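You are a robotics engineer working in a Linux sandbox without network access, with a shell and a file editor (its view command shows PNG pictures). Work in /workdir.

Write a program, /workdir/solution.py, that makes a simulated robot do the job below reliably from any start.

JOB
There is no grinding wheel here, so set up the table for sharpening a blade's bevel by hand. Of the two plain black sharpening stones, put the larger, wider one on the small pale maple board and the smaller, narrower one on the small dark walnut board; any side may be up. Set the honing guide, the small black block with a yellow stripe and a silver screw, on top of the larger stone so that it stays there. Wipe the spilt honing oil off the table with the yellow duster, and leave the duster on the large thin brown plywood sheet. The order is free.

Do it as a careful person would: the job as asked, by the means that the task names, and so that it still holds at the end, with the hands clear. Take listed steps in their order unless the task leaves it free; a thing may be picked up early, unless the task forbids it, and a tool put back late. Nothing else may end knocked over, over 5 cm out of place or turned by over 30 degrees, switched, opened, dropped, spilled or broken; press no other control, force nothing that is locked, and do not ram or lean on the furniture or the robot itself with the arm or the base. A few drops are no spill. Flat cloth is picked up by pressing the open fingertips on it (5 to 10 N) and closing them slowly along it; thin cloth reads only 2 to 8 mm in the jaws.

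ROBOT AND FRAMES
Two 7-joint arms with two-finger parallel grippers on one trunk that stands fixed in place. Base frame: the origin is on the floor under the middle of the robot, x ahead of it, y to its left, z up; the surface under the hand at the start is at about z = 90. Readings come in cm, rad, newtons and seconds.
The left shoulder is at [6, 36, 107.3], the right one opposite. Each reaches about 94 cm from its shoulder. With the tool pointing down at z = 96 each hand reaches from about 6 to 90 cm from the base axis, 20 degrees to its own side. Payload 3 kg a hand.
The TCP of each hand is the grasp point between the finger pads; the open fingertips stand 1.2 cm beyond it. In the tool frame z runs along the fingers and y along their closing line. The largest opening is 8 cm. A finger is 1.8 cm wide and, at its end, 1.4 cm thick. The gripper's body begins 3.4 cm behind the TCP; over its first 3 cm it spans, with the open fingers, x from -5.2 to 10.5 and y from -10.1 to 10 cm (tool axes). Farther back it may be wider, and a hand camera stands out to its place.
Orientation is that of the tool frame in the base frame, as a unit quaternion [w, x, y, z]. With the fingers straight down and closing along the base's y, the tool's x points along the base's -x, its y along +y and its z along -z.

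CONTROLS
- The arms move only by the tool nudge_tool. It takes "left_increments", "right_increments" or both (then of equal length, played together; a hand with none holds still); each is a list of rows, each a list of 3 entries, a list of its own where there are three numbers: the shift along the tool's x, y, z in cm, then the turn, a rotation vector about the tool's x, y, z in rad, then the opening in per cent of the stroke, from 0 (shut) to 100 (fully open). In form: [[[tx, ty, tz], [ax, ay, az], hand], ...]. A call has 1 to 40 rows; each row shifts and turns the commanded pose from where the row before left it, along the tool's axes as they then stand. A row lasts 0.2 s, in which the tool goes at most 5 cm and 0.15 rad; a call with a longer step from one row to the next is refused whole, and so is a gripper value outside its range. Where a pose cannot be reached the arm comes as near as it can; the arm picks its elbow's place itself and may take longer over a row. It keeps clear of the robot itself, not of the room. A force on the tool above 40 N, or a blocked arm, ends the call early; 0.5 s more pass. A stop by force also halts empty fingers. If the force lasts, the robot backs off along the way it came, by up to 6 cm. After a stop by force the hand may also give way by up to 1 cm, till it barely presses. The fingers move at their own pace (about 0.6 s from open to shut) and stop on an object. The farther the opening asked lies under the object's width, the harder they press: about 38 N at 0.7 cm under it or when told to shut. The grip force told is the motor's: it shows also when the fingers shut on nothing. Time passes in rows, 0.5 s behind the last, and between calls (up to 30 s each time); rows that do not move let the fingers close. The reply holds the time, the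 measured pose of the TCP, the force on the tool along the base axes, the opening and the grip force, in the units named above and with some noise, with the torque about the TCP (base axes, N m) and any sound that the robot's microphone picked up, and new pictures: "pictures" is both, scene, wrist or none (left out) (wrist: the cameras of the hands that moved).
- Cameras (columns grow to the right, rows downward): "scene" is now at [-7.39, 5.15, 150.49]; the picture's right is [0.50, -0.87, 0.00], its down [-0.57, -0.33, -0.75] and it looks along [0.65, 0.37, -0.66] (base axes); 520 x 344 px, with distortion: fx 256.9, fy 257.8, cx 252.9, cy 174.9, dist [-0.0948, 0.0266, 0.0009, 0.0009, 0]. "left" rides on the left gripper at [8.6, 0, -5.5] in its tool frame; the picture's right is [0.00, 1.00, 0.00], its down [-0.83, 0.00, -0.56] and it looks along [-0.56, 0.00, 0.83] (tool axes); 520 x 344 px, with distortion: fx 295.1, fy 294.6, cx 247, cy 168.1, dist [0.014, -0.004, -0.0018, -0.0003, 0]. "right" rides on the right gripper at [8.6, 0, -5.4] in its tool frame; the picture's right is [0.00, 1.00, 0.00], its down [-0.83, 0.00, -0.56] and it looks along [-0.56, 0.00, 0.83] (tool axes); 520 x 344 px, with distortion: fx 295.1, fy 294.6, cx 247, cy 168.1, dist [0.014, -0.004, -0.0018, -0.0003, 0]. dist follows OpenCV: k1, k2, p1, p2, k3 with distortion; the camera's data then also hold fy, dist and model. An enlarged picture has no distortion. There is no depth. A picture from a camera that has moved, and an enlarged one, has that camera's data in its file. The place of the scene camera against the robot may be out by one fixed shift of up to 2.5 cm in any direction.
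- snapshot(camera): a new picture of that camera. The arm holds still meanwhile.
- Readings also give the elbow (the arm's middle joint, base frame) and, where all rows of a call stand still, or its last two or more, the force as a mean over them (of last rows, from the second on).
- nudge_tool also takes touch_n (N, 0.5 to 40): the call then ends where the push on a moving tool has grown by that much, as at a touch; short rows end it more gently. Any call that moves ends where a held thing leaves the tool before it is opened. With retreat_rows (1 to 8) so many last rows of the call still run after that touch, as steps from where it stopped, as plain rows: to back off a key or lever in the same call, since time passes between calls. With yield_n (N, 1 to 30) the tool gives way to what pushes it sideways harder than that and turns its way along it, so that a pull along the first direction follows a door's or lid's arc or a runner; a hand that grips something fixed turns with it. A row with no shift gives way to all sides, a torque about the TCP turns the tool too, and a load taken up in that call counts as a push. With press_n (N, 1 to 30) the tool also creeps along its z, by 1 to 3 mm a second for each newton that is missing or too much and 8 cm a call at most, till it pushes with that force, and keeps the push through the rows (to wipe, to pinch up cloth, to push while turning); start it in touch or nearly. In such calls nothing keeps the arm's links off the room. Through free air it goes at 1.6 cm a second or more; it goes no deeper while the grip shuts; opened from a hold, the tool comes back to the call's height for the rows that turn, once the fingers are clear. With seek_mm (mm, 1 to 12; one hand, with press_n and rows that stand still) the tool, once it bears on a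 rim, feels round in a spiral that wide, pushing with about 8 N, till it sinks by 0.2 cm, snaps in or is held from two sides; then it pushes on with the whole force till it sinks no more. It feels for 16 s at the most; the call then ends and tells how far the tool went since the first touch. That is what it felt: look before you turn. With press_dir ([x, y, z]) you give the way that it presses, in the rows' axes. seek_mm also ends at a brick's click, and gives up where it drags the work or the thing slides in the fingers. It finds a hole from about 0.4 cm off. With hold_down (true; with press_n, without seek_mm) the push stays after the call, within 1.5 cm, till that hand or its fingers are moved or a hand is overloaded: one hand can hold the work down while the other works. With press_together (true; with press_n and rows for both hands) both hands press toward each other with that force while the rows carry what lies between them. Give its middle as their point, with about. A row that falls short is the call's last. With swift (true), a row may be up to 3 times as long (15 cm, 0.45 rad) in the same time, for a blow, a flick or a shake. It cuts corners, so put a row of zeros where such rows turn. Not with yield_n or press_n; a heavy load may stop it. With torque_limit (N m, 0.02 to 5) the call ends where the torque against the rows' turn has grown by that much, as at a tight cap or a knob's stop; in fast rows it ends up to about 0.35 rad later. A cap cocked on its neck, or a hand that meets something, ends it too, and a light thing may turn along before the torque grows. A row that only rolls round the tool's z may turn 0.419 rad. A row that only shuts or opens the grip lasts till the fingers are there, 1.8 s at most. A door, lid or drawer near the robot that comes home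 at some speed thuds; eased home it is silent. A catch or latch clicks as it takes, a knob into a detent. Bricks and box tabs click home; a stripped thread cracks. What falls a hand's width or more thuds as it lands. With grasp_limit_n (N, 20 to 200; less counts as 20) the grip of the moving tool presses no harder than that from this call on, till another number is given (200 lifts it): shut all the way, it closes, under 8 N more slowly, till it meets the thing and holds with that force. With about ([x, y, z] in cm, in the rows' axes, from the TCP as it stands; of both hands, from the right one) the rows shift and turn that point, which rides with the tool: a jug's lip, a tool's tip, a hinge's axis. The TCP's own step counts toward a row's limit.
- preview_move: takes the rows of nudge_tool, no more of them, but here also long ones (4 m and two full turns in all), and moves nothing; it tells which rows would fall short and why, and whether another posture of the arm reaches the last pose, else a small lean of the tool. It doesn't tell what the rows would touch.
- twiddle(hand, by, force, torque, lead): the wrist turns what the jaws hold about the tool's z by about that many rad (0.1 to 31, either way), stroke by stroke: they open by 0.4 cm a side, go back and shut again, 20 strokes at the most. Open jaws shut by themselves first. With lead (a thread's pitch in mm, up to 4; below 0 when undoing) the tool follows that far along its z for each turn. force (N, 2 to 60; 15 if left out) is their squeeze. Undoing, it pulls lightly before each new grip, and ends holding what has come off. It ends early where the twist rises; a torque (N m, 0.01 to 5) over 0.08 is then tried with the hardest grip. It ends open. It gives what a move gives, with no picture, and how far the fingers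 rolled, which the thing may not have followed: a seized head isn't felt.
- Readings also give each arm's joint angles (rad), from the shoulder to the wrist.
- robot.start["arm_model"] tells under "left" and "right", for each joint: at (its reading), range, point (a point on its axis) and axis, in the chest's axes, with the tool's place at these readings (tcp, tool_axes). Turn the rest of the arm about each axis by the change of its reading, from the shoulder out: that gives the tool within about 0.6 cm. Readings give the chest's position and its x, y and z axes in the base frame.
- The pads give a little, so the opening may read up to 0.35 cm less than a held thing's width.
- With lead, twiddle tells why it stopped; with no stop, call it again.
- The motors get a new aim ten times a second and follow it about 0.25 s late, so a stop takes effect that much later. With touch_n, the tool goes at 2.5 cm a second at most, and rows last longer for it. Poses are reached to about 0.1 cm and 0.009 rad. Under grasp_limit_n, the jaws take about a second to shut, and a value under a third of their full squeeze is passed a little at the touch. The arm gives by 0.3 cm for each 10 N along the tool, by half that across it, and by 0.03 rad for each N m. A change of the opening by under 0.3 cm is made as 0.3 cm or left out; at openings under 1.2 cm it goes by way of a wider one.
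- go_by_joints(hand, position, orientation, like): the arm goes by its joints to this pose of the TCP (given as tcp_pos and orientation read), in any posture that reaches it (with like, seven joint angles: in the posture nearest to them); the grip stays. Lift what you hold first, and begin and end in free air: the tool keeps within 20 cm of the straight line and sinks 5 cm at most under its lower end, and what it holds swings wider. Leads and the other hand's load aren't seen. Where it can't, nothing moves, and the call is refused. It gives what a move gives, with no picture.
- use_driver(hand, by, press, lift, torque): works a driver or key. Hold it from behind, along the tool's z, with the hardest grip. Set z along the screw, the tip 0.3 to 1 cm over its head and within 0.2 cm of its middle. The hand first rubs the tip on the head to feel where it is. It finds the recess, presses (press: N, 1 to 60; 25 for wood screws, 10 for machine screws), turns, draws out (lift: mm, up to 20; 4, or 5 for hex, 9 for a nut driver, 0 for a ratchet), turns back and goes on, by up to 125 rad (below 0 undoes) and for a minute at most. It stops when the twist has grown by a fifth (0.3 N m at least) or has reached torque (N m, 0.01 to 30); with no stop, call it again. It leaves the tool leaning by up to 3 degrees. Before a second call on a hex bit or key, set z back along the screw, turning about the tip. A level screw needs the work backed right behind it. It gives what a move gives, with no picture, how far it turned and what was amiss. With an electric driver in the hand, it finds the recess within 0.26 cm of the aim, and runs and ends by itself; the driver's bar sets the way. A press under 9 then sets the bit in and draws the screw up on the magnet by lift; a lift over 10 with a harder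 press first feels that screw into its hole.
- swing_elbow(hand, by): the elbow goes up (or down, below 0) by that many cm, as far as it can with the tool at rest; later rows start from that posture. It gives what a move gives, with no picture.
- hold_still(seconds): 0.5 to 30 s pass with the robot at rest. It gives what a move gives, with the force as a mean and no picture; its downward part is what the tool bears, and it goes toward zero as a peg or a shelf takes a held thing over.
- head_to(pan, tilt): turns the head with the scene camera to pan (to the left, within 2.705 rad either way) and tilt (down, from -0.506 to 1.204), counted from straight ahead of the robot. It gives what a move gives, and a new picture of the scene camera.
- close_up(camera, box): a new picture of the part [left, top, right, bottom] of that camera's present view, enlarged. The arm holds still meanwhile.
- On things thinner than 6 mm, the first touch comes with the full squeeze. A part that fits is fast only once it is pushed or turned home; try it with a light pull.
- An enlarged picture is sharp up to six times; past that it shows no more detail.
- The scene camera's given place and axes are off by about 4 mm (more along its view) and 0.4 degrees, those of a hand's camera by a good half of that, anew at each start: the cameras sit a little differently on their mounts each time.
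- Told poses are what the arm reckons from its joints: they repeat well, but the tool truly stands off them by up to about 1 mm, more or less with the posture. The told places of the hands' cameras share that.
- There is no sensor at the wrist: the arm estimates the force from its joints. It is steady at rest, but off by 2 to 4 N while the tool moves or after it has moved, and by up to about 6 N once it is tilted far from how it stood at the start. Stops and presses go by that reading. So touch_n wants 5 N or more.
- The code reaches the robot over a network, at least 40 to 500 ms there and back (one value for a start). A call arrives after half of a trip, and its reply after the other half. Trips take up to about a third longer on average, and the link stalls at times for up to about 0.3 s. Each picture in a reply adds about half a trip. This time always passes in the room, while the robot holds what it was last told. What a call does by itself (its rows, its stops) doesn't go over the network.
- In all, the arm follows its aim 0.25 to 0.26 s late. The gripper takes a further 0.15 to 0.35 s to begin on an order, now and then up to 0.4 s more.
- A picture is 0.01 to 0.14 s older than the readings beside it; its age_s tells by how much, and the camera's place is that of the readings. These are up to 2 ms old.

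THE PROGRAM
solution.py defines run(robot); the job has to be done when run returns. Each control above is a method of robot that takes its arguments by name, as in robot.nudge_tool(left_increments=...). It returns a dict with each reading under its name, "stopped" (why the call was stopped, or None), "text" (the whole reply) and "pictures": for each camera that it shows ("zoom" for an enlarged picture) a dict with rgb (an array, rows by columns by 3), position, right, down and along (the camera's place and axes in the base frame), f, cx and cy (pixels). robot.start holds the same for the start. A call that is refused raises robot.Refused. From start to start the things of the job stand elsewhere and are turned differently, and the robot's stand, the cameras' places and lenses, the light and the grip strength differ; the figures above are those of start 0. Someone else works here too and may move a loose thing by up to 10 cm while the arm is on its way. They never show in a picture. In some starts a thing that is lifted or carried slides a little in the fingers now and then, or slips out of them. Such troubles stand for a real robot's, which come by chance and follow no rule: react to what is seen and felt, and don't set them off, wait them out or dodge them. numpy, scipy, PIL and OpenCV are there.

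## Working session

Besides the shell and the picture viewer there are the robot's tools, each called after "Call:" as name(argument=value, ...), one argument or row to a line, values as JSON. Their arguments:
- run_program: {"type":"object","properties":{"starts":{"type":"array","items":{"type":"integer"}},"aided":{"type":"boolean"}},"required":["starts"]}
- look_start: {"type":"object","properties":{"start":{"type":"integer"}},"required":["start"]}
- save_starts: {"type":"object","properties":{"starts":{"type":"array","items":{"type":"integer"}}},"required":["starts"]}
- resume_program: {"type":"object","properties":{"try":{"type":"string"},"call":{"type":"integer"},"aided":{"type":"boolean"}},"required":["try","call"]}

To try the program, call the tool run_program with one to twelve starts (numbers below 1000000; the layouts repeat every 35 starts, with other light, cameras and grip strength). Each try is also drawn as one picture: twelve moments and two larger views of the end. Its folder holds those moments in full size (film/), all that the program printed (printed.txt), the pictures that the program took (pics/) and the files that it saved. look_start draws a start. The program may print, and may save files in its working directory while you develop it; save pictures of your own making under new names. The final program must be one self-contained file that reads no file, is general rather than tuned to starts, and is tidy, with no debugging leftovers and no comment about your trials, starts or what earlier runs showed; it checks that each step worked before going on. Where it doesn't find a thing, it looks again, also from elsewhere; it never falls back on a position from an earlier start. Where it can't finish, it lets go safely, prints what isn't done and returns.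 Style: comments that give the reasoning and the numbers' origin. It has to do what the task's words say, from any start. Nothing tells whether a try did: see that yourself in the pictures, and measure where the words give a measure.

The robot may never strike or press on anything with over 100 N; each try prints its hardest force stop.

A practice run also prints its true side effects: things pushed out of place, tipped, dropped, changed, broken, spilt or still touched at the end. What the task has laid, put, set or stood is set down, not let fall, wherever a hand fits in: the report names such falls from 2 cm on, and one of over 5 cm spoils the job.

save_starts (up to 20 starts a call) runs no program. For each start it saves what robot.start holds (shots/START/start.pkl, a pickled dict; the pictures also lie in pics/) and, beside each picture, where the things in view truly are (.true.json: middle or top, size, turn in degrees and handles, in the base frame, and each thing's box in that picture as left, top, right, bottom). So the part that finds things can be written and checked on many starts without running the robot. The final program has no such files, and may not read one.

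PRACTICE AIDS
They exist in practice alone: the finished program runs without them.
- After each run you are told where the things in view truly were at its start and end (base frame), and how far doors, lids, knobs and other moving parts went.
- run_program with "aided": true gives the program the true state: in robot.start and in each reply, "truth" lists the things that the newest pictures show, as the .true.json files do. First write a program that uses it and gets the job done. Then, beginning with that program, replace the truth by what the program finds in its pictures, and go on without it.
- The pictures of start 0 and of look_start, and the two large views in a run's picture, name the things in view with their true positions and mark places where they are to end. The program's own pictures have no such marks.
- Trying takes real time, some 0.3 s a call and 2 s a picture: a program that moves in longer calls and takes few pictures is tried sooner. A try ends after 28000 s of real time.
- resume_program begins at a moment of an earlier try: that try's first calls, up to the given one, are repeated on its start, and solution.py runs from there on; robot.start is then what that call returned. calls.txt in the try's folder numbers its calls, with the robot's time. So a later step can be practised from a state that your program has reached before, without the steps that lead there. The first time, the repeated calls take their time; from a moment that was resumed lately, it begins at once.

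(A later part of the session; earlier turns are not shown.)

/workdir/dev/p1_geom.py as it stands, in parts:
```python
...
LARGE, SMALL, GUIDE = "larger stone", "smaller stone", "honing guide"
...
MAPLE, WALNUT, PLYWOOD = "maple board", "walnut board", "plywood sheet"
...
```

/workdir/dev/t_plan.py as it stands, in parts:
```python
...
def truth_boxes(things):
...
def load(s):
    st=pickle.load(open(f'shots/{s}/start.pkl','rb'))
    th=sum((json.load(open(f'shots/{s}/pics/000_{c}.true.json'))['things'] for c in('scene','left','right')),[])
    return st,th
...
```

```bash
cd /workdir/dev; cat hook_log.py hook_truth.py b_truth.sh base.py mont.py fk.sh; cat t_plan.py | head -60; nproc; free -g
```

```text
# ---------------- development only
import pickle, time, inspect
_T0=time.time(); _LOG=[]; _TR=[]
def _pr(*a): _TR.append(" ".join(map(str,a)))
class _Spy:
    def __init__(s,robot): s._r=robot; s.start=robot.start; s.Refused=robot.Refused; s.truth=robot.start.get('truth'); s.last=dict(robot.start); s.n=0; s.keep('start',robot.start)
    def keep(s,tag,r,extra=None):
        for cam,p in (r.get('pictures') or {}).items():
            q=dict(p); q['rgb']=cv2.imencode('.png',p['rgb'][...,::-1])[1]
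            _LOG.append(dict(tag=tag,n=s.n,cam=cam,pic=q,truth=r.get('truth'),reading={k:v for k,v in s.last.items() if k not in('pictures','truth','text')},extra=extra))
    def __getattr__(s,name):
        f=getattr(s._r,name)
        def g(**k):
            st=[fr.function for fr in inspect.stack()[1:9] if fr.function not in('call','nudge','move','g','run','work','next_step','_run','<module>')]
            tag='<'.join(st[:3]); s.n+=1
            try: r=f(**k)
            except s.Refused as e: _pr(s.n,name,tag,'REFUSED',e); raise
            s.last.update(r)
            if r.get('pictures'):
                s.truth=r.get('truth'); h=_JOB.hands.get(k.get('camera'))
                ld=h.load if h else None
                s.keep(tag,r,dict(load=(ld.block.name,ld.block.size,ld.width,ld.centre,ld.axes) if isinstance(ld,Grip) else ld,things={n:(b.size,b.xy,b.yaw,b.foot) for n,b in _JOB.things.items()}))
            h='left' if 'left_increments' in k or k.get('hand')=='left' else 'right'
            if 't' in r and name!='hold_still':
                o=r[h+'_orientation']
                _pr(f"{s.n} t{r['t']:.0f} w{time.time()-_T0:.0f} {h[0]} {name[:5]} {tag} p{r[h+'_tcp_pos']} F{r[h+'_force']} w{r[h+'_gripper_width']} el{r[h+'_elbow']} q4 {r[h+'_joint angles'][3]}",(r['stopped'] or '')[:150], *[l for l in r['text'].split('\n') if 'sound' in l or 'hear' in l])
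            return r
        return g
_run=run
_init=Job.__init__
def _i(self,robot):
    global _JOB; _JOB=self; _init(self,robot)
Job.__init__=_i
def run(robot):
    try: _run(_Spy(robot))
    finally: pickle.dump(_LOG,open("log.pkl","wb")); open("trace.txt","w").write("\n".join(_TR))

_NAMES={'honing guide':GUIDE,'figured maple sample':MAPLE,'walnut cover plate':WALNUT,'thin plywood offcut':PLYWOOD}
def _absorb(job,skip=None):
    for t in job.robot.truth:
        n=t['name']
        if n=='yellow duster':
            c=np.array(t['corners'],np.float32)[:,:2].copy(); hull=cv2.convexHull(c)
            pts=[(x,y) for x in np.arange(c[:,0].min(),c[:,0].max(),.5) for y in np.arange(c[:,1].min(),c[:,1].max(),.5) if cv2.pointPolygonTest(hull,(float(x),float(y)),False)>0]
            job.cloth=Patch(pts,.5)
        name=_NAMES.get(n)
        if n=='sharpening stone': name=LARGE if max(t['size'])>10.65 else SMALL
        if not name or name==skip: continue
        if name in BOARD_SIZE: job.things[name]=Box(name,BOARD_SIZE[name],np.array(t['centre'][:2]),np.radians(t['yaw']+90),t['foot_top_z'][0])
        else:
            if t['tilt']>3: print('TILTED',t)
            job.things[name]=Box(name,BLOCK_SIZE[name],np.array(t['centre'][:2]),np.radians(t['yaw']),t['foot_top_z'][0])
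def _survey(self):
    for hand in self.hands.values():
        if hand.pose[2]<110: hand.rise()
    for hand in sorted(self.hands.values(),key=lambda h:h.arm.side*(h.arm.bearing(h.pose)-h.start_bearing)):
        hand.opening=8.0
        hand.travel(hand.perch(yaw=0.55))
    for hand in self.hands.values():
        for k,(yaw,tilt) in enumerate(((0.55,0),(-0.55,0),(0,-0.5))):
            if k: hand.move(hand.perch(yaw=yaw,tilt=tilt,distance=50+8*tilt))
            hand.look(); _absorb(self)
    if self.spill is None:
        sheet=[t for t in self.robot.start['truth'] if 'duster' in t['name']][0]
        c=np.array(sheet['own_corners'])[:,:2]; e=c[2]-c[1]; a=np.round((np.arctan2(e[1],e[0])-0.148)/(np.pi/4))*np.pi/4
        cs=[k for k in range(8) if 0]
        cc=np.array(sheet['centre'][:2]); a=0 if cc[1]>50 else -np.pi/4
        o=cc+turned(a)[:2,:2]@[-15.4,-18.5]
        self.spill=self.oil=Patch([o+d for d in product(np.arange(-3,3,.25),repeat=2) if np.hypot(*d)<3],.25)
        pts=[b.xy for b in self.things.values()]+[self.cloth.xy,o]
        self.bench=cv2.convexHull(np.array(pts,np.float32))
    self.surveyed=True
def _look_at(self,hand,name):
    hand.look(); _absorb(self); return self.things[name]
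def _lwh(self,hand):
    hand.look(); _absorb(self,hand.load.block.name)
    b=hand.load.seen_at(hand.pose); _pr('held est',b.centre.round(2),round(np.degrees(b.yaw)),[(t['centre'],t['yaw'],t['tilt']) for t in self.robot.truth if 'size' in t and np.linalg.norm(t['centre']-b.centre)<4])
def _dst(self,hand):
    old=self.cloth; hand.look(); _absorb(self); return np.linalg.norm(old.xy-self.cloth.xy)<1.5
Job.survey=_survey; Job.look_at=_look_at; Job.look_while_holding=_lwh; Job.duster_still_there=_dst
cd /workdir; cat dev/p1_geom.py dev/p2_arm.py dev/p3_stub.py dev/p4_plan.py dev/p5_motion.py dev/p6_job.py dev/hook_log.py dev/hook_truth.py > solution.py
import numpy as np, cv2, pickle, time
from scipy.spatial.transform import Rotation as Rot

def quat_R(q): return Rot.from_quat([q[1],q[2],q[3],q[0]]).as_matrix()
def R_quat(R):
    q=Rot.from_matrix(R).as_quat(); return [float(q[3]),float(q[0]),float(q[1]),float(q[2])]
def rotv(v): return Rot.from_rotvec(v).as_matrix()
def tool_R(yaw,tilt=0.0):
    # yaw: heading of the tool's -x; tilt>0 swings the fingers toward that heading
    return rotv([0,0,yaw])@rotv([0,-tilt,0])@np.diag([-1.,1,-1])
class Rig:
    def __init__(s,robot):
        s.robot=robot; s.last=dict(robot.start); s.grip={'left':100,'right':100}; s.n=0
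    def call(s,name,**k):
        r=getattr(s.robot,name)(**k)
        for a,b in r.items(): s.last[a]=b
        return r
    def pose(s,h): return np.array(s.last[h+'_tcp_pos'],float),quat_R(s.last[h+'_orientation'])
    def rows(s,h,way,step=4.0,turn=0.12,grip=None,start=None):
        p,R=start or s.pose(h); out=[]; g=s.grip[h] if grip is None else grip
        for P,Q in way:
            P=np.array(P,float); Q=R if Q is None else Q
            w=Rot.from_matrix(R.T@Q).as_rotvec()
            n=max(1,int(np.ceil(max(np.linalg.norm(P-p)/step,np.linalg.norm(w)/turn))))
            d=(P-p)/n
            for i in range(n):
                out.append([(R.T@d).round(4).tolist(),(w/n).round(5).tolist(),g]); R=R@rotv(w/n)
            p=P
        return out
    def move(s,h,way,step=4.0,turn=0.12,grip=None,**k):
        rows=s.rows(h,way,step,turn,grip)
        if grip is not None: s.grip[h]=grip
        for i in range(0,len(rows),40):
            kk=dict(k)
            if i+40<len(rows): kk.pop('pictures',None)
            r=s.call('nudge_tool',**{h+'_increments':rows[i:i+40]},**kk)
            if r['stopped']: break
        return r
    def say(s,h,tag=''):
        r=s.last
        print(tag,'t',r['t'],r[h+'_tcp_pos'],r[h+'_orientation'],'F',r[h+'_force'],'w',r[h+'_gripper_width'],r[h+'_finger_force'],'q',r[h+'_joint angles'],r['stopped'])
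def project(c,P):
    d=np.asarray(P,float)-c['position']; z=d@c['along']; x=d@c['right']/z; y=d@c['down']/z
    if c.get('dist') is not None:
        k1,k2,p1,p2,k3=c['dist']; r=x*x+y*y; g=1+k1*r+k2*r*r+k3*r**3
        x,y=x*g+2*p1*x*y+p2*(r+2*x*x),y*g+p1*(r+2*y*y)+2*p2*x*y
    return np.stack([c['cx']+c['f']*x,c['cy']+c.get('fy',c['f'])*y],-1)
def zoom(g,cam,P,half):
    c=g.call('snapshot',camera=cam)['pictures'][cam]
    u,v=project(c,P)
    box=[int(max(0,u-half*1.5)),int(max(0,v-half)),int(min(519,u+half*1.5)),int(min(343,v+half))]
    return g.call('close_up',camera=cam,box=box)
def thing(r,name): return [t for t in (r['truth']['things'] if isinstance(r['truth'],dict) else r['truth']) if name in t['name']]
import sys,cv2,numpy as np
out=sys.argv[1]; cols=int(sys.argv[2]); sc=float(sys.argv[3])
ims=[]
for f in sys.argv[4:]:
    im=cv2.imread(f); im=cv2.resize(im,None,fx=sc,fy=sc,interpolation=cv2.INTER_AREA if sc<1 else cv2.INTER_CUBIC)
    cv2.putText(im,f[-28:],(3,12),0,0.4,(0,255,255),1); ims.append(im)
h=max(i.shape[0] for i in ims); w=max(i.shape[1] for i in ims)
rows=(len(ims)+cols-1)//cols
M=np.zeros((rows*h,cols*w,3),np.uint8)
for k,i in enumerate(ims): M[k//cols*h:k//cols*h+i.shape[0],k%cols*w:k%cols*w+i.shape[1]]=i
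cv2.imwrite(out,M)
cd /workdir; export OMP_NUM_THREADS=1 OPENBLAS_NUM_THREADS=1; (python3 dev/fake.py $1 > /tmp/a.txt 2>&1 & python3 dev/fake.py $2 >/tmp/b.txt 2>&1; wait); cat /tmp/a.txt /tmp/b.txt | sed 's/ stone//g; s/_spots//g; s/honing //g' | cut -c1-520
import sys,json,pickle,time
exec(''.join(open(f'dev/{f}.py').read() for f in('p1_geom','p2_arm','p4_plan')))
def truth_boxes(things):
    out={}
    for t in things:
        n=t['name']
        if 'size' not in t: continue
        name={'honing guide':GUIDE,'figured maple sample':MAPLE,'walnut cover plate':WALNUT,'thin plywood offcut':PLYWOOD}.get(n)
        if n=='sharpening stone': name=LARGE if 4.6 in t['size'] else SMALL
        if not name: continue
        if name in BOARD_SIZE: out[name]=Box(name,BOARD_SIZE[name],np.array(t['centre'][:2]),np.radians(t['yaw']+90),t['foot_top_z'][0])
        else: out[name]=Box(name,BLOCK_SIZE[name],np.array(t['centre'][:2]),np.radians(t['yaw']),t['foot_top_z'][0])
    return out
def load(s):
    st=pickle.load(open(f'shots/{s}/start.pkl','rb'))
    th=sum((json.load(open(f'shots/{s}/pics/000_{c}.true.json'))['things'] for c in('scene','left','right')),[])
    return st,th
if __name__=='__main__':
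  for s in map(int,sys.argv[1:]):
    st,th=load(s); B=truth_boxes(th); arms=[Arm(st,h) for h in HANDS]
    for n in (SMALL,LARGE,GUIDE):
        t0=time.time(); sup=B[BELONGS_ON[n]]
        spots=[Spot(sup.xy,sup.top,0,sup.yaw)] if n==GUIDE else [Spot(sup.xy+sup.axes[:2,:2]@d,sup.top,0.6*np.linalg.norm(d)) for d in np.array([(0,0),(2.5,0),(-2.5,0),(0,1),(0,-1)])]
        m=best_move(arms,B[n],spots,list(B.values()))
        if not m: print(s,n,'NONE'); continue
        c,arm,p,g,q=m
        w=carrying_way(arm,g,shifted(p,HOVER*UP),shifted(q,HOVER*UP),[b for b in B.values() if b.name!=n],lambda xy:True)
        print(s,n[:5],'%.1f'%c,arm.hand,'w',g.width,'z%.1f tilt%.0f'%(p[2],np.degrees(p[4])),'yaw %.0f>%.0f'%(np.degrees(p[3]),np.degrees(q[3])),'off%.1f'%np.linalg.norm(q[:2]-sup.xy),'q4 %.2f'%arm.solve(q)[0][0,3],'lift',None if w is None else '%.1f'%(w[0][2]-p[2]),'%.1fs'%(time.time()-t0))
        B[n]=g.seen_at(q)
2
               total        used        free      shared  buff/cache   available
Mem:               3           0           3           0           0           3
Swap:              0           0           0
```

```bash
cd /workdir; cat > dev/lg.py <<'EOF'
import pickle,cv2,numpy as np
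def load_log(d):
    L=pickle.load(open(f'/workdir/runs/{d}/log.pkl','rb'))
    for e in L:
        e['pic']['rgb']=np.ascontiguousarray(cv2.imdecode(e['pic']['rgb'],1)[...,::-1])
    return L
def sheet(ims,out,cols=4,sc=1.0,labels=None):
    o=[]
    for k,im in enumerate(ims):
        if im.ndim==2: im=np.dstack([im]*3)
        im=np.ascontiguousarray(np.clip(im,0,255).astype(np.uint8)[...,::-1])
        if sc!=1: im=cv2.resize(im,None,fx=sc,fy=sc,interpolation=cv2.INTER_AREA if sc<1 else cv2.INTER_CUBIC)
        if labels: cv2.putText(im,str(labels[k]),(3,12),0,0.4,(0,255,255),1)
        o.append(im)
    h=max(i.shape[0] for i in o); w=max(i.shape[1] for i in o)
    rows=(len(o)+cols-1)//cols
    M=np.zeros((rows*h,cols*w,3),np.uint8)
    for k,i in enumerate(o): M[k//cols*h:k//cols*h+i.shape[0],k%cols*w:k%cols*w+i.shape[1]]=i
    cv2.imwrite('/workdir/view/'+out,M)
EOF
python3 - <<'EOF'
import sys; sys.path.insert(0,'dev')
from lg import *
for d in ('004_start0','004_start1','004_start13','004_start18'):
    L=load_log(d)
    print(d,len(L))
    if d=='004_start0':
        for i,e in enumerate(L): print(i,e['n'],e['cam'],e['tag'],e['reading'].get(e['cam']+'_tcp_pos'))
        print({k:v for k,v in L[4]['pic'].items() if k!='rgb'})
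        for t in L[4]['truth']: print(t)
    S=[e for e in L if 'survey' in e['tag']][:6]
    sheet([e['pic']['rgb'] for e in S],d+'_s.png',3,1.0,[e['cam']+str(e['n']) for e in S])
EOF
```

```text
004_start0 47
0 0 scene start None
1 0 right start [48.51, 0.17, 121.63]
2 0 left start [34.18, 40.88, 123.37]
3 5 left look<_survey<_run_code [55.29, 44.53, 131.02]
4 7 left look<_survey<_run_code [55.26, 44.54, 131.0]
5 9 left look<_survey<_run_code [51.36, 43.79, 131.07]
6 10 right look<_survey<_run_code [44.06, -3.6, 131.02]
7 12 right look<_survey<_run_code [44.06, -3.59, 130.97]
8 14 right look<_survey<_run_code [41.14, -6.23, 131.01]
9 17 left look<_look_at<follow [41.37, 36.74, 118.98]
10 19 left look<_look_at<follow [41.43, 36.73, 105.8]
11 21 left look<_look_at<follow [38.42, 36.59, 98.44]
12 25 left look<_lwh<set_down [64.54, 33.03, 102.16]
13 31 left look<_look_at<set_down [67.55, 33.04, 107.61]
14 34 left look<_look_at<follow [39.7, 61.72, 119.03]
15 36 left look<_look_at<follow [39.77, 61.69, 105.89]
16 38 left look<_look_at<follow [38.47, 60.68, 98.12]
17 48 left look<_survey<_run_code [55.3, 44.57, 131.05]
18 50 left look<_survey<_run_code [55.22, 44.51, 131.03]
19 52 left look<_survey<_run_code [51.27, 43.78, 131.11]
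20 53 right look<_survey<_run_code [44.09, -3.71, 130.98]
21 55 right look<_survey<_run_code [44.06, -3.53, 131.09]
22 57 right look<_survey<_run_code [41.02, -6.13, 131.01]
23 60 left look<_look_at<follow [50.95, 53.46, 119.04]
24 62 left look<_look_at<follow [51.01, 53.3, 106.08]
25 64 left look<_look_at<follow [51.09, 53.46, 98.08]
26 68 left look<_lwh<set_down [63.47, 47.61, 101.34]
27 74 left look<_look_at<set_down [63.47, 47.8, 107.25]
28 79 left look<_dst<use_duster [53.74, 67.97, 119.02]
29 81 left look<_dst<use_duster [55.27, 69.09, 105.56]
30 100 left look<_survey<use_duster [55.27, 44.52, 131.04]
31 102 left look<_survey<use_duster [55.28, 44.52, 130.88]
32 104 left look<_survey<use_duster [51.38, 43.76, 131.05]
33 105 right look<_survey<use_duster [44.13, -3.67, 131.02]
34 107 right look<_survey<use_duster [44.06, -3.53, 131.02]
35 109 right look<_survey<use_duster [41.06, -6.24, 131.03]
36 112 left look<_look_at<follow [41.03, 10.45, 119.0]
37 114 left look<_look_at<follow [40.98, 10.47, 100.11]
38 116 left look<_look_at<follow [39.49, 9.78, 92.34]
39 120 left look<_lwh<set_down [63.91, 33.93, 106.96]
40 126 left look<_look_at<set_down [63.99, 35.63, 112.63]
41 130 left look<_survey<_run_code [55.25, 44.52, 131.0]
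42 132 left look<_survey<_run_code [55.29, 44.49, 131.0]
43 134 left look<_survey<_run_code [51.32, 43.91, 130.93]
44 135 right look<_survey<_run_code [44.16, -3.67, 131.03]
45 137 right look<_survey<_run_code [44.11, -3.56, 130.93]
46 139 right look<_survey<_run_code [40.97, -6.16, 130.98]
{'position': array([ 47.97,  49.  , 136.42]), 'right': array([ 0.5259,  0.8505, -0.0011]), 'down': array([ 0.7027, -0.4337,  0.564 ]), 'along': array([ 0.4793, -0.2974, -0.8258]), 'f': 295.1, 'cx': 247.0, 'cy': 168.1, 'fy': 294.6, 'dist': array([ 0.014 , -0.004 , -0.0018, -0.0003,  0.    ]), 'model': 'radial', 'age_s': 0.037}
{'name': 'sharpening stone', 'centre': [37.9, 36.6, 95.4], 'size': [4.6, 2.6, 10.8], 'yaw': -88.0, 'tilt': 0, 'foot_top_z': [90.0, 100.8]}
{'name': 'figured maple sample', 'centre': [64.0, 33.0, 90.9], 'size': [10.0, 15.0, 1.8], 'yaw': -90.0, 'tilt': 0, 'foot_top_z': [90.0, 91.8]}
{'name': 'sharpening stone', 'centre': [38.2, 60.5, 95.2], 'size': [3.4, 2.6, 10.5], 'yaw': 128.0, 'tilt': 0, 'foot_top_z': [90.0, 100.5]}
{'name': 'walnut cover plate', 'centre': [63.5, 47.8, 90.6], 'size': [9.0, 14.0, 1.2], 'yaw': 154.0, 'tilt': 0, 'foot_top_z': [90.0, 91.2]}
{'name': 'honing guide', 'centre': [38.8, 9.6, 92.2], 'size': [7.0, 2.6, 4.5], 'yaw': -158.0, 'tilt': 0, 'foot_top_z': [90.0, 94.5]}
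{'name': 'yellow duster', 'centre': [57.2, 70.0, 90.4], 'corners': [[69.7, 61.3, 90.5], [67.0, 82.0, 90.6], [44.1, 79.3, 90.6], [47.6, 58.0, 90.5]], 'top_z': 91.7, 'own_corners': [[44.1, 79.3, 90.6], [47.6, 58.0, 90.5], [69.7, 61.3, 90.5], [67.0, 82.0, 90.6]], 'lies_open': 0.96}
{'name': 'thin plywood offcut', 'centre': [62.0, 8.0, 90.3], 'size': [23.0, 28.0, 0.6], 'yaw': 0.0, 'tilt': 0, 'foot_top_z': [90.0, 90.6]}
004_start1 38
004_start13 38
004_start18 44
```

View /workdir/view/004_start0_s.png

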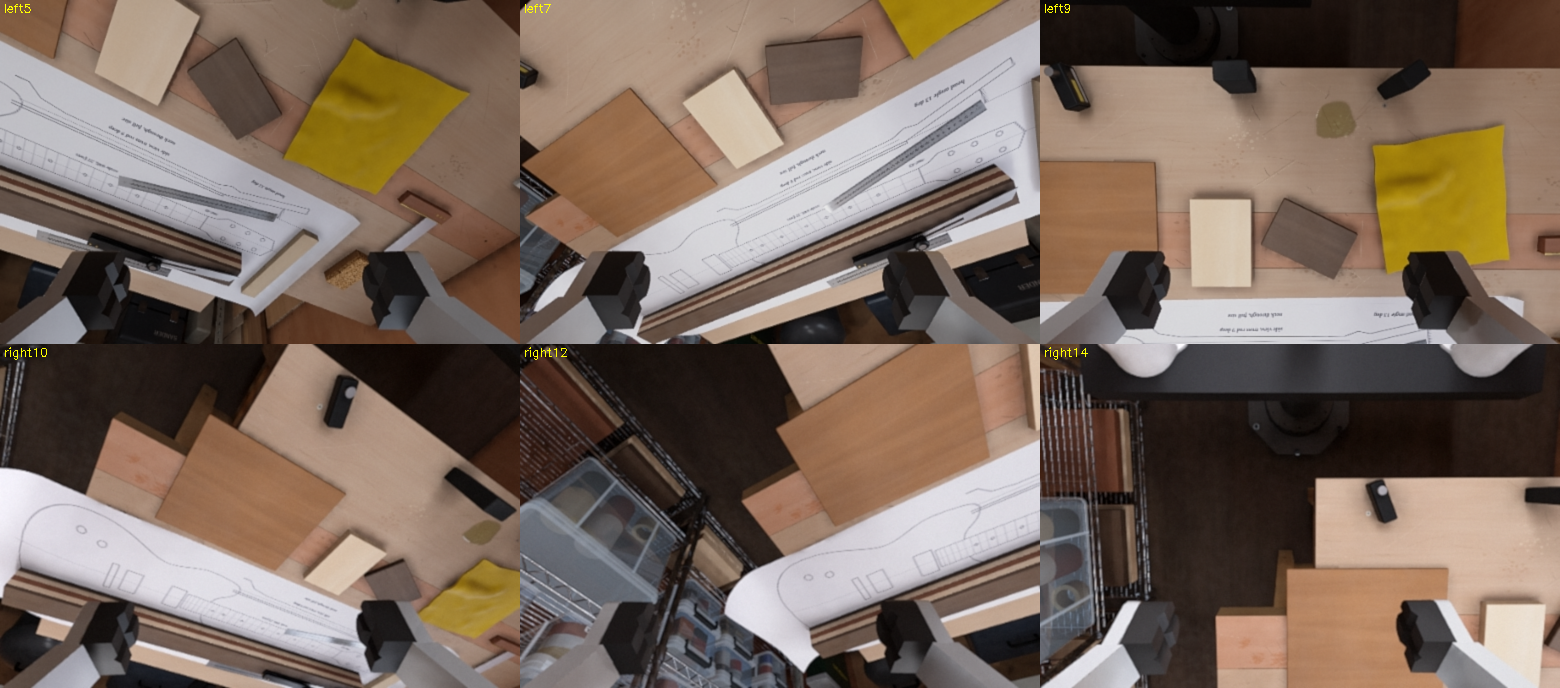

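```bash
cd /workdir; python3 - <<'EOF'
import sys; sys.path.insert(0,'dev')
from lg import *
for d in ('004_start0','004_start1','004_start13','004_start18'):
    L=load_log(d)
    S=[e for e in L if ('survey' not in e['tag']) and e['cam']!='scene']
    sheet([e['pic']['rgb'] for e in S],d+'_c.png',5,0.75,[e['cam']+str(e['n'])+e['tag'][4:] for e in S])
    S=[e for e in L if 'survey' in e['tag']][6:]
    sheet([e['pic']['rgb'] for e in S],d+'_s2.png',3,1.0,[e['cam']+str(e['n']) for e in S])
EOF
```

```text
(no output)
```

View /workdir/view/004_start0_c.png

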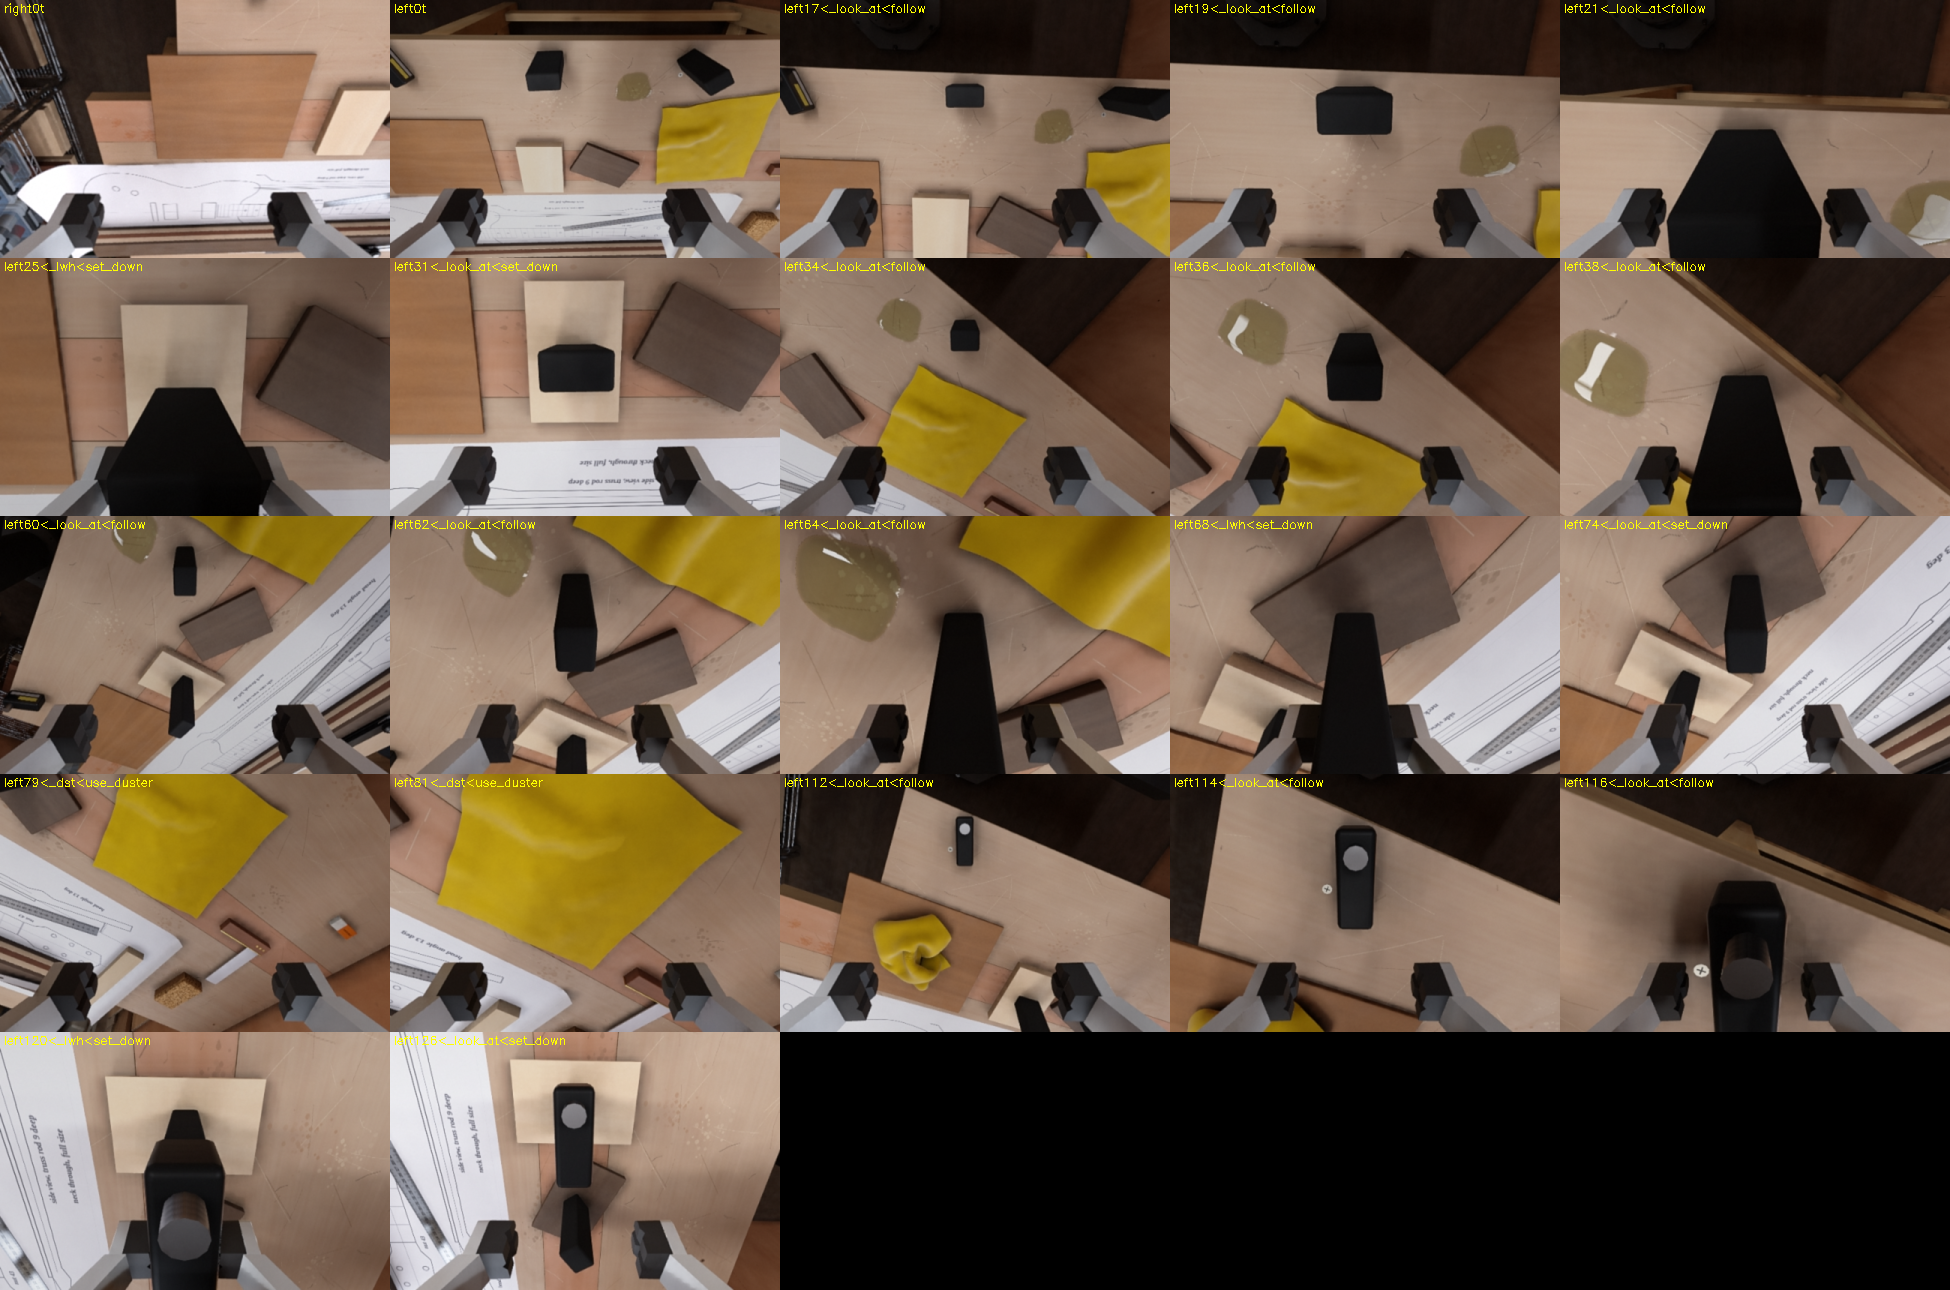

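View /workdir/view/004_start13_c.png

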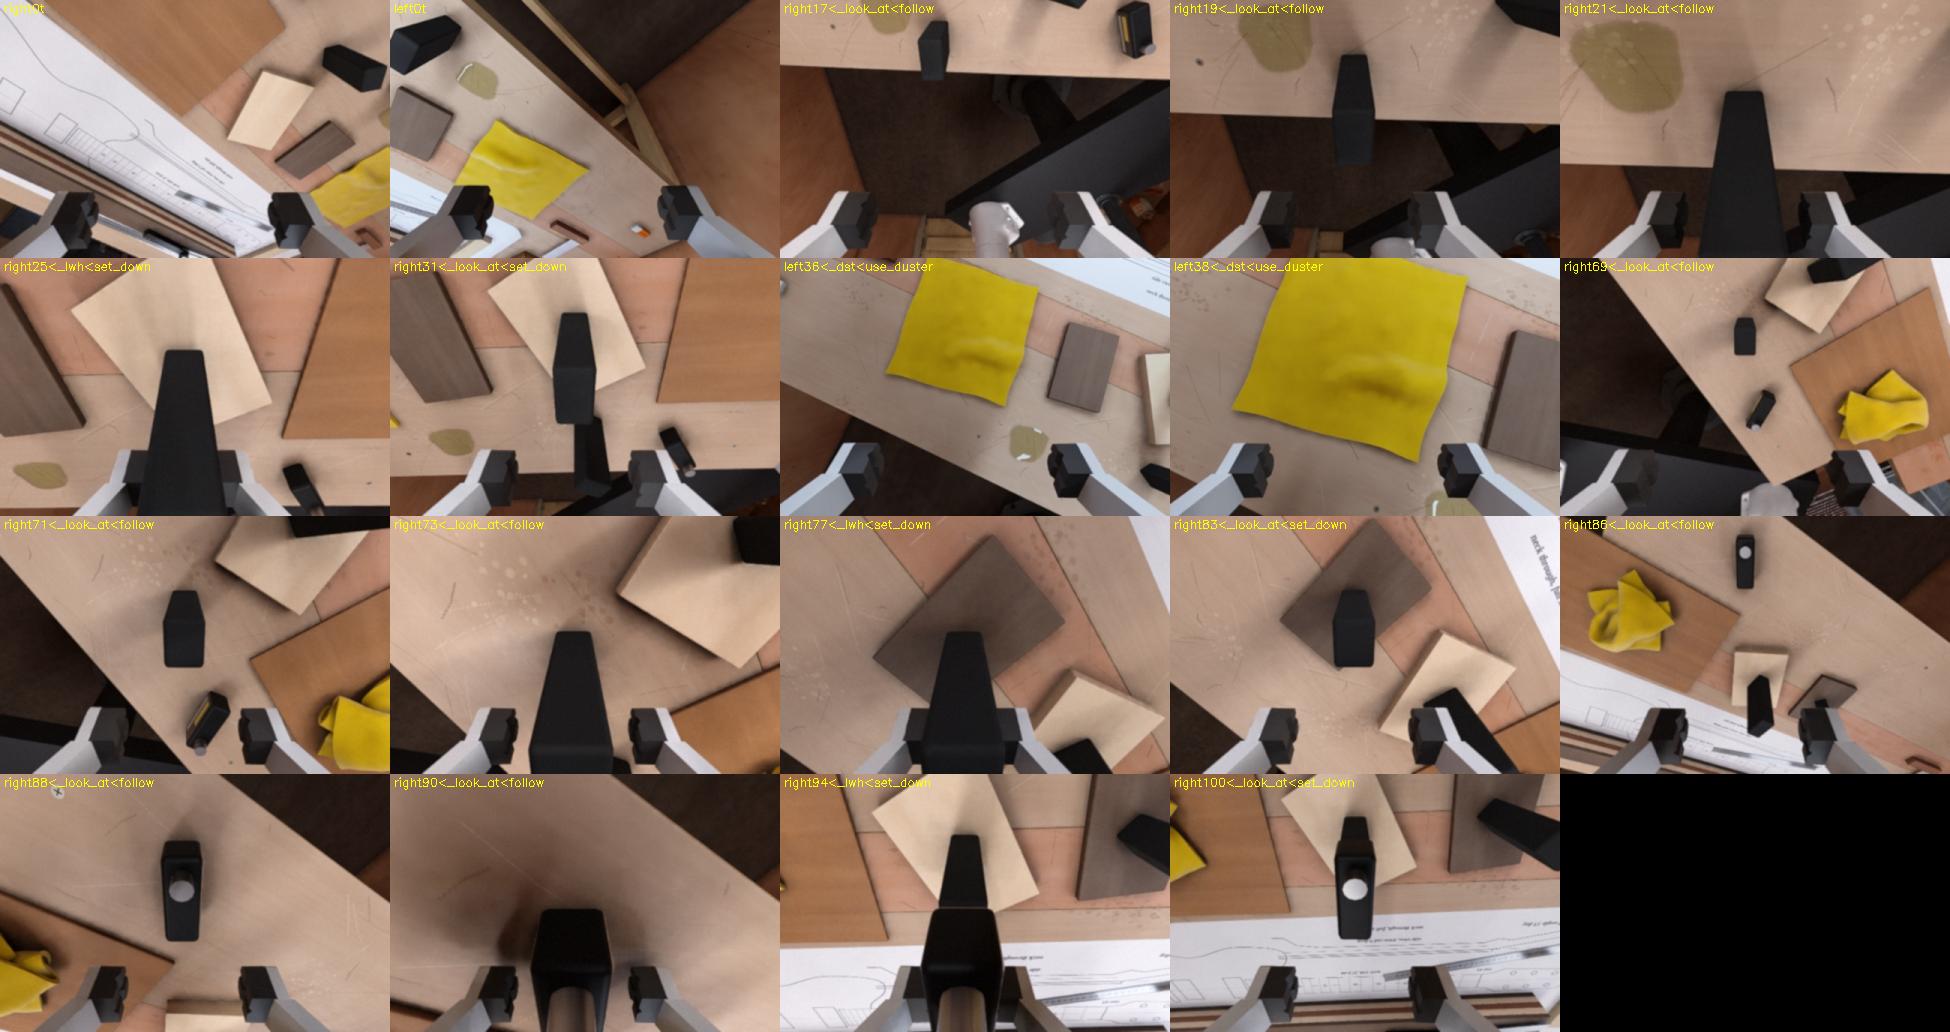

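```bash
cd /workdir; cat dev/fake.py; python3 - <<'EOF'
import sys; sys.argv=['x']
exec(open('dev/t_plan.py').read().split("if __name__")[0])
for s in range(20):
    st,th=load(s); B=truth_boxes(th)
    d=[t for t in th if 'duster' in t['name']][0]
    print(s,' '.join('%s(%.0f,%.0f)'%(n[:2],*B[n].xy) for n in (LARGE,SMALL,GUIDE,MAPLE,WALNUT,PLYWOOD) if n in B),'du(%.0f,%.0f)'%tuple(d['centre'][:2]),'L',np.round(st['left_tcp_pos']),'R',np.round(st['right_tcp_pos']),st['head pan, tilt'])
print(st.keys())
print({k:v for k,v in st['pictures']['left'].items() if k!='rgb'})
for s in range(0,20,3):
    st,th=load(s); p=st['pictures']['left']; print(p['f'],p['fy'],p['cx'],p['cy'],p['dist'],p['rgb'].shape, np.round(p['position']-st['left_tcp_pos'],2))
EOF
```

```text
"""Kinematic stand-in for the robot, to test the job's logic offline (truth-based)."""
import sys,json,pickle,copy,os,time,io,contextlib
import numpy as np
from scipy.spatial.transform import Rotation as Rot
sys.path.insert(0,'/workdir'); import solution as S
class Fake:
    class Refused(Exception): pass
    def __init__(s,n):
        s.start=pickle.load(open(f'/workdir/shots/{n}/start.pkl','rb'))
        th=sum((json.load(open(f'/workdir/shots/{n}/pics/000_{c}.true.json'))['things'] for c in('scene','left','right')),[])
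        s.th=list({(t['name'],tuple(t['centre'])):t for t in th}.values()); s.start['truth']=copy.deepcopy(s.th)
        s.p={h:np.array(s.start[h+'_tcp_pos']) for h in S.HANDS}; s.R={h:np.diag([-1.,1,-1]) for h in S.HANDS}; s.w={h:8. for h in S.HANDS}; s.held={h:None for h in S.HANDS}; s.t=0
    def rd(s,stopped=None):
        r={'t':s.t,'stopped':stopped,'text':''}
        for h in S.HANDS:
            q=Rot.from_matrix(s.R[h]).as_quat()
            r.update({h+'_tcp_pos':s.p[h].round(2).tolist(),h+'_orientation':[q[3],*q[:3]],h+'_gripper_width':round(s.w[h],2),h+'_force':[],h+'_elbow':[],h+'_joint angles':[0]*7})
        return r
    def hold_still(s,seconds): return s.rd()
    def snapshot(s,camera): return {'stopped':None,'text':'','pictures':{camera:dict(rgb=np.zeros((4,4,3),np.uint8))},'truth':copy.deepcopy(s.th)}
    def go_by_joints(s,hand,position,orientation,like):
        s.p[hand]=np.array(position); s.R[hand]=Rot.from_quat([*orientation[1:],orientation[0]]).as_matrix(); s.t+=3; return s.rd()
    def nudge_tool(s,**k):
        h='left' if 'left_increments' in k else 'right'; rows=k[h+'_increments']; assert len(rows)<=40; s.t+=.7
        for d,a,g in rows:
            assert np.linalg.norm(d)<=5 and np.linalg.norm(a)<=.15
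            s.t+=.2; s.p[h]=s.p[h]+s.R[h]@d; s.R[h]=s.R[h]@Rot.from_rotvec(a).as_matrix(); w=g/12.5
            if s.held[h] is None and w<s.w[h]:
                for t in s.th:
                    if ('stone' in t['name'] or 'guide' in t['name']) and np.linalg.norm(s.p[h][:2]-t['centre'][:2])<1.5 and t['foot_top_z'][0]<s.p[h][2]<t['foot_top_z'][1]:
                        A=S.turned(np.radians(t['yaw'])); wd=np.abs(s.R[h][:,1]@A)@t['size']
                        if w<wd: s.held[h]=(t,(t['centre']-s.p[h])@s.R[h],s.R[h].T@A,wd)
                    if 'duster' in t['name'] and 'press_n' in k and w<.8: s.held[h]=(t,None,None,.8)
            if s.held[h] and w>s.held[h][3]:
                t=s.held[h][0]; s.held[h]=None
                if 'duster' in t['name']: t['corners']=[[*(s.p[h][:2]+d),91] for d in((-8,-8),(8,-8),(8,8),(-8,8))]
            s.w[h]=s.held[h][3] if s.held[h] else w
            if s.held[h] and s.held[h][1] is not None:
                t,c,A,_=s.held[h]; c=s.p[h]+s.R[h]@c; A=s.R[h]@A; t['centre']=c.round(2).tolist(); t['yaw']=np.degrees(np.arctan2(A[1,0],A[0,0])); hh=t['size'][2]/2; t['foot_top_z']=[c[2]-hh,c[2]+hh]
                sup=90
                for o in s.th:
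                    if o is not t and 'size' in o and 'neck' not in o['name'] and (np.abs((c-o['centre'])@S.turned(np.radians(o['yaw'])))[:2]<np.array(o['size'][:2])/2).all(): sup=max(sup,o['foot_top_z'][1])
                if 'touch_n' in k and c[2]-hh<sup: return s.rd('as was asked')
        return s.rd()
if __name__=='__main__':
    os.chdir('/tmp')
    _mb=S.Job.set_down
    def mb(self,hand,spots,placing):
        print('##',hand.name,hand.load.block.name,spots.__name__,'tilt %.0f'%np.degrees(placing[4]),placing[:2].round(0)); _mb(self,hand,spots,placing)
    S.Job.set_down=mb; _ud=S.Job.use_duster
    def ud(self,arm,p,w,l):
        print('## duster',arm.hand,'off %.1f'%np.linalg.norm(p[:2]-self.cloth.xy),*['None' if x is None else '(%.0f %.0f y%.0f t%.0f)'%(*x[:2],*np.degrees(x[3:])) for x in(p,w,l)]); _ud(self,arm,p,w,l)
    S.Job.use_duster=ud
    for n in map(int,sys.argv[1:]):
        f=Fake(n); t0=time.time(); o=io.StringIO()
        with contextlib.redirect_stdout(o): S.run(f)
        print(n,'t=%.0f cpu=%.0f'%(f.t,time.time()-t0),' | '.join(l.replace('## ','') for l in o.getvalue().split('\n') if l[:2] in('##','Tr','No')),flush=True)
0 la(38,37) sm(38,60) ho(39,10) ma(64,33) wa(64,48) pl(62,8) du(57,70) L [ 34.  41. 123.] R [ 49.   0. 122.] [0.52, 0.723]
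1 la(62,19) sm(80,19) ho(54,3) ma(72,-4) wa(86,8) pl(53,-20) du(94,27) L [ 49.  24. 118.] R [ 53. -16. 119.] [0.023, 0.632]
2 la(57,14) sm(45,2) ho(61,2) ma(72,-4) wa(81,8) pl(52,-18) du(94,27) L [ 53.  33. 121.] R [ 62. -20. 119.] [0.147, 0.658]
3 la(50,5) sm(61,7) ho(46,-1) ma(69,1) wa(86,10) pl(54,-18) du(94,27) L [ 56.  37. 124.] R [ 51. -15. 117.] [-0.003, 0.812]
4 la(34,51) sm(43,35) ho(22,17) ma(49,43) wa(50,63) pl(43,17) du(42,80) L [ 39.  49. 124.] R [ 48.   9. 122.] [0.529, 0.771]
5 la(74,11) sm(49,7) ho(36,-6) ma(64,2) wa(89,8) pl(53,-20) du(94,27) L [ 42.  29. 118.] R [ 63. -16. 121.] [-0.297, 0.632]
6 la(67,9) sm(80,19) ho(53,8) ma(72,-4) wa(87,8) pl(49,-16) du(94,27) L [ 49.  33. 125.] R [ 64. -24. 121.] [-0.099, 0.693]
7 la(43,35) sm(50,33) ho(44,19) ma(65,31) wa(61,46) pl(62,8) du(57,70) L [ 42.  55. 118.] R [ 48.   2. 123.] [0.452, 0.583]
8 la(46,35) sm(33,31) ho(37,11) ma(57,32) wa(60,51) pl(57,8) du(52,70) L [ 34.  46. 119.] R [ 48.   3. 118.] [0.525, 0.728]
9 la(42,-8) sm(56,1) ho(52,13) ma(72,-4) wa(83,6) pl(53,-20) du(94,27) L [ 65.  25. 118.] R [ 60. -25. 117.] [-0.126, 0.581]
10 la(62,10) sm(68,12) ho(42,-9) ma(73,-2) wa(85,8) pl(53,-20) du(94,27) L [ 58.  31. 122.] R [ 61. -18. 125.] [0.066, 0.838]
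11 la(39,-4) sm(59,19) ho(38,-12) ma(66,-1) wa(86,7) pl(53,-20) du(94,27) L [ 51.  20. 126.] R [ 56. -19. 117.] [-0.068, 0.67]
12 la(46,38) sm(37,62) ho(30,15) ma(36,45) wa(53,53) pl(47,18) du(42,80) L [ 39.  46. 117.] R [ 40.   7. 127.] [0.464, 0.836]
13 la(64,-0) sm(59,-15) ho(46,-21) ma(70,-24) wa(80,-11) pl(53,-42) du(94,6) L [ 65.  18. 119.] R [ 56. -39. 122.] [-0.342, 0.585]
14 la(52,2) sm(64,12) ho(54,10) ma(78,-0) wa(89,10) pl(54,-19) du(94,27) L [ 48.  25. 117.] R [ 47. -11. 127.] [0.056, 0.824]
15 la(37,-6) sm(55,14) ho(59,4) ma(72,-4) wa(84,9) pl(50,-18) du(94,27) L [ 50.  32. 119.] R [ 58. -16. 117.] [-0.194, 0.682]
16 la(60,-4) sm(67,-15) ho(48,-16) ma(72,-26) wa(83,-6) pl(51,-41) du(94,6) L [ 47.  14. 122.] R [ 60. -32. 119.] [-0.288, 0.539]
17 la(61,3) sm(51,0) ho(40,-1) ma(71,-8) wa(79,10) pl(53,-20) du(94,27) L [ 55.  21. 117.] R [ 55. -14. 127.] [-0.173, 0.602]
18 la(28,15) sm(28,32) ho(34,36) ma(58,38) wa(48,60) pl(51,11) du(47,75) L [ 41.  52. 121.] R [ 48.   9. 120.] [0.56, 0.789]
19 la(35,-24) sm(49,-13) ho(58,-15) ma(72,-26) wa(84,-6) pl(49,-44) du(94,6) L [ 56.   3. 126.] R [ 54. -36. 124.] [-0.438, 0.7]
dict_keys(['stopped', 'text', 't', 'left_tcp_pos', 'left_orientation', 'left_force', 'left_torque', 'left_gripper_width', 'left_finger_force', 'left_joint angles', 'left_elbow', 'right_tcp_pos', 'right_orientation', 'right_force', 'right_torque', 'right_gripper_width', 'right_finger_force', 'right_joint angles', 'right_elbow', 'chest position', 'chest axes', 'head pan, tilt', 'pictures', 'arm_model'])
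{'position': array([ 47.24,   3.31, 131.9 ]), 'right': array([4.e-04, 1.e+00, 5.e-04]), 'down': array([ 8.263e-01, -6.000e-04,  5.632e-01]), 'along': array([ 5.632e-01,  3.000e-04, -8.263e-01]), 'f': 295.1, 'cx': 247.0, 'cy': 168.1, 'fy': 294.6, 'dist': array([ 0.014 , -0.004 , -0.0018, -0.0003,  0.    ]), 'model': 'radial', 'age_s': 0.029}
295.1 294.6 247.0 168.1 [ 0.014  -0.004  -0.0018 -0.0003  0.    ] (344, 520, 3) [-8.61 -0.07  5.46]
295.1 294.6 247.0 168.1 [ 0.014  -0.004  -0.0018 -0.0003  0.    ] (344, 520, 3) [-8.64 -0.01  5.42]
295.1 294.6 247.0 168.1 [ 0.014  -0.004  -0.0018 -0.0003  0.    ] (344, 520, 3) [-8.53  0.01  5.44]
295.1 294.6 247.0 168.1 [ 0.014  -0.004  -0.0018 -0.0003  0.    ] (344, 520, 3) [-8.61  0.03  5.43]
295.1 294.6 247.0 168.1 [ 0.014  -0.004  -0.0018 -0.0003  0.    ] (344, 520, 3) [-8.52 -0.01  5.44]
295.1 294.6 247.0 168.1 [ 0.014  -0.004  -0.0018 -0.0003  0.    ] (344, 520, 3) [-8.62  0.    5.44]
295.1 294.6 247.0 168.1 [ 0.014  -0.004  -0.0018 -0.0003  0.    ] (344, 520, 3) [-8.62 -0.07  5.4 ]
```

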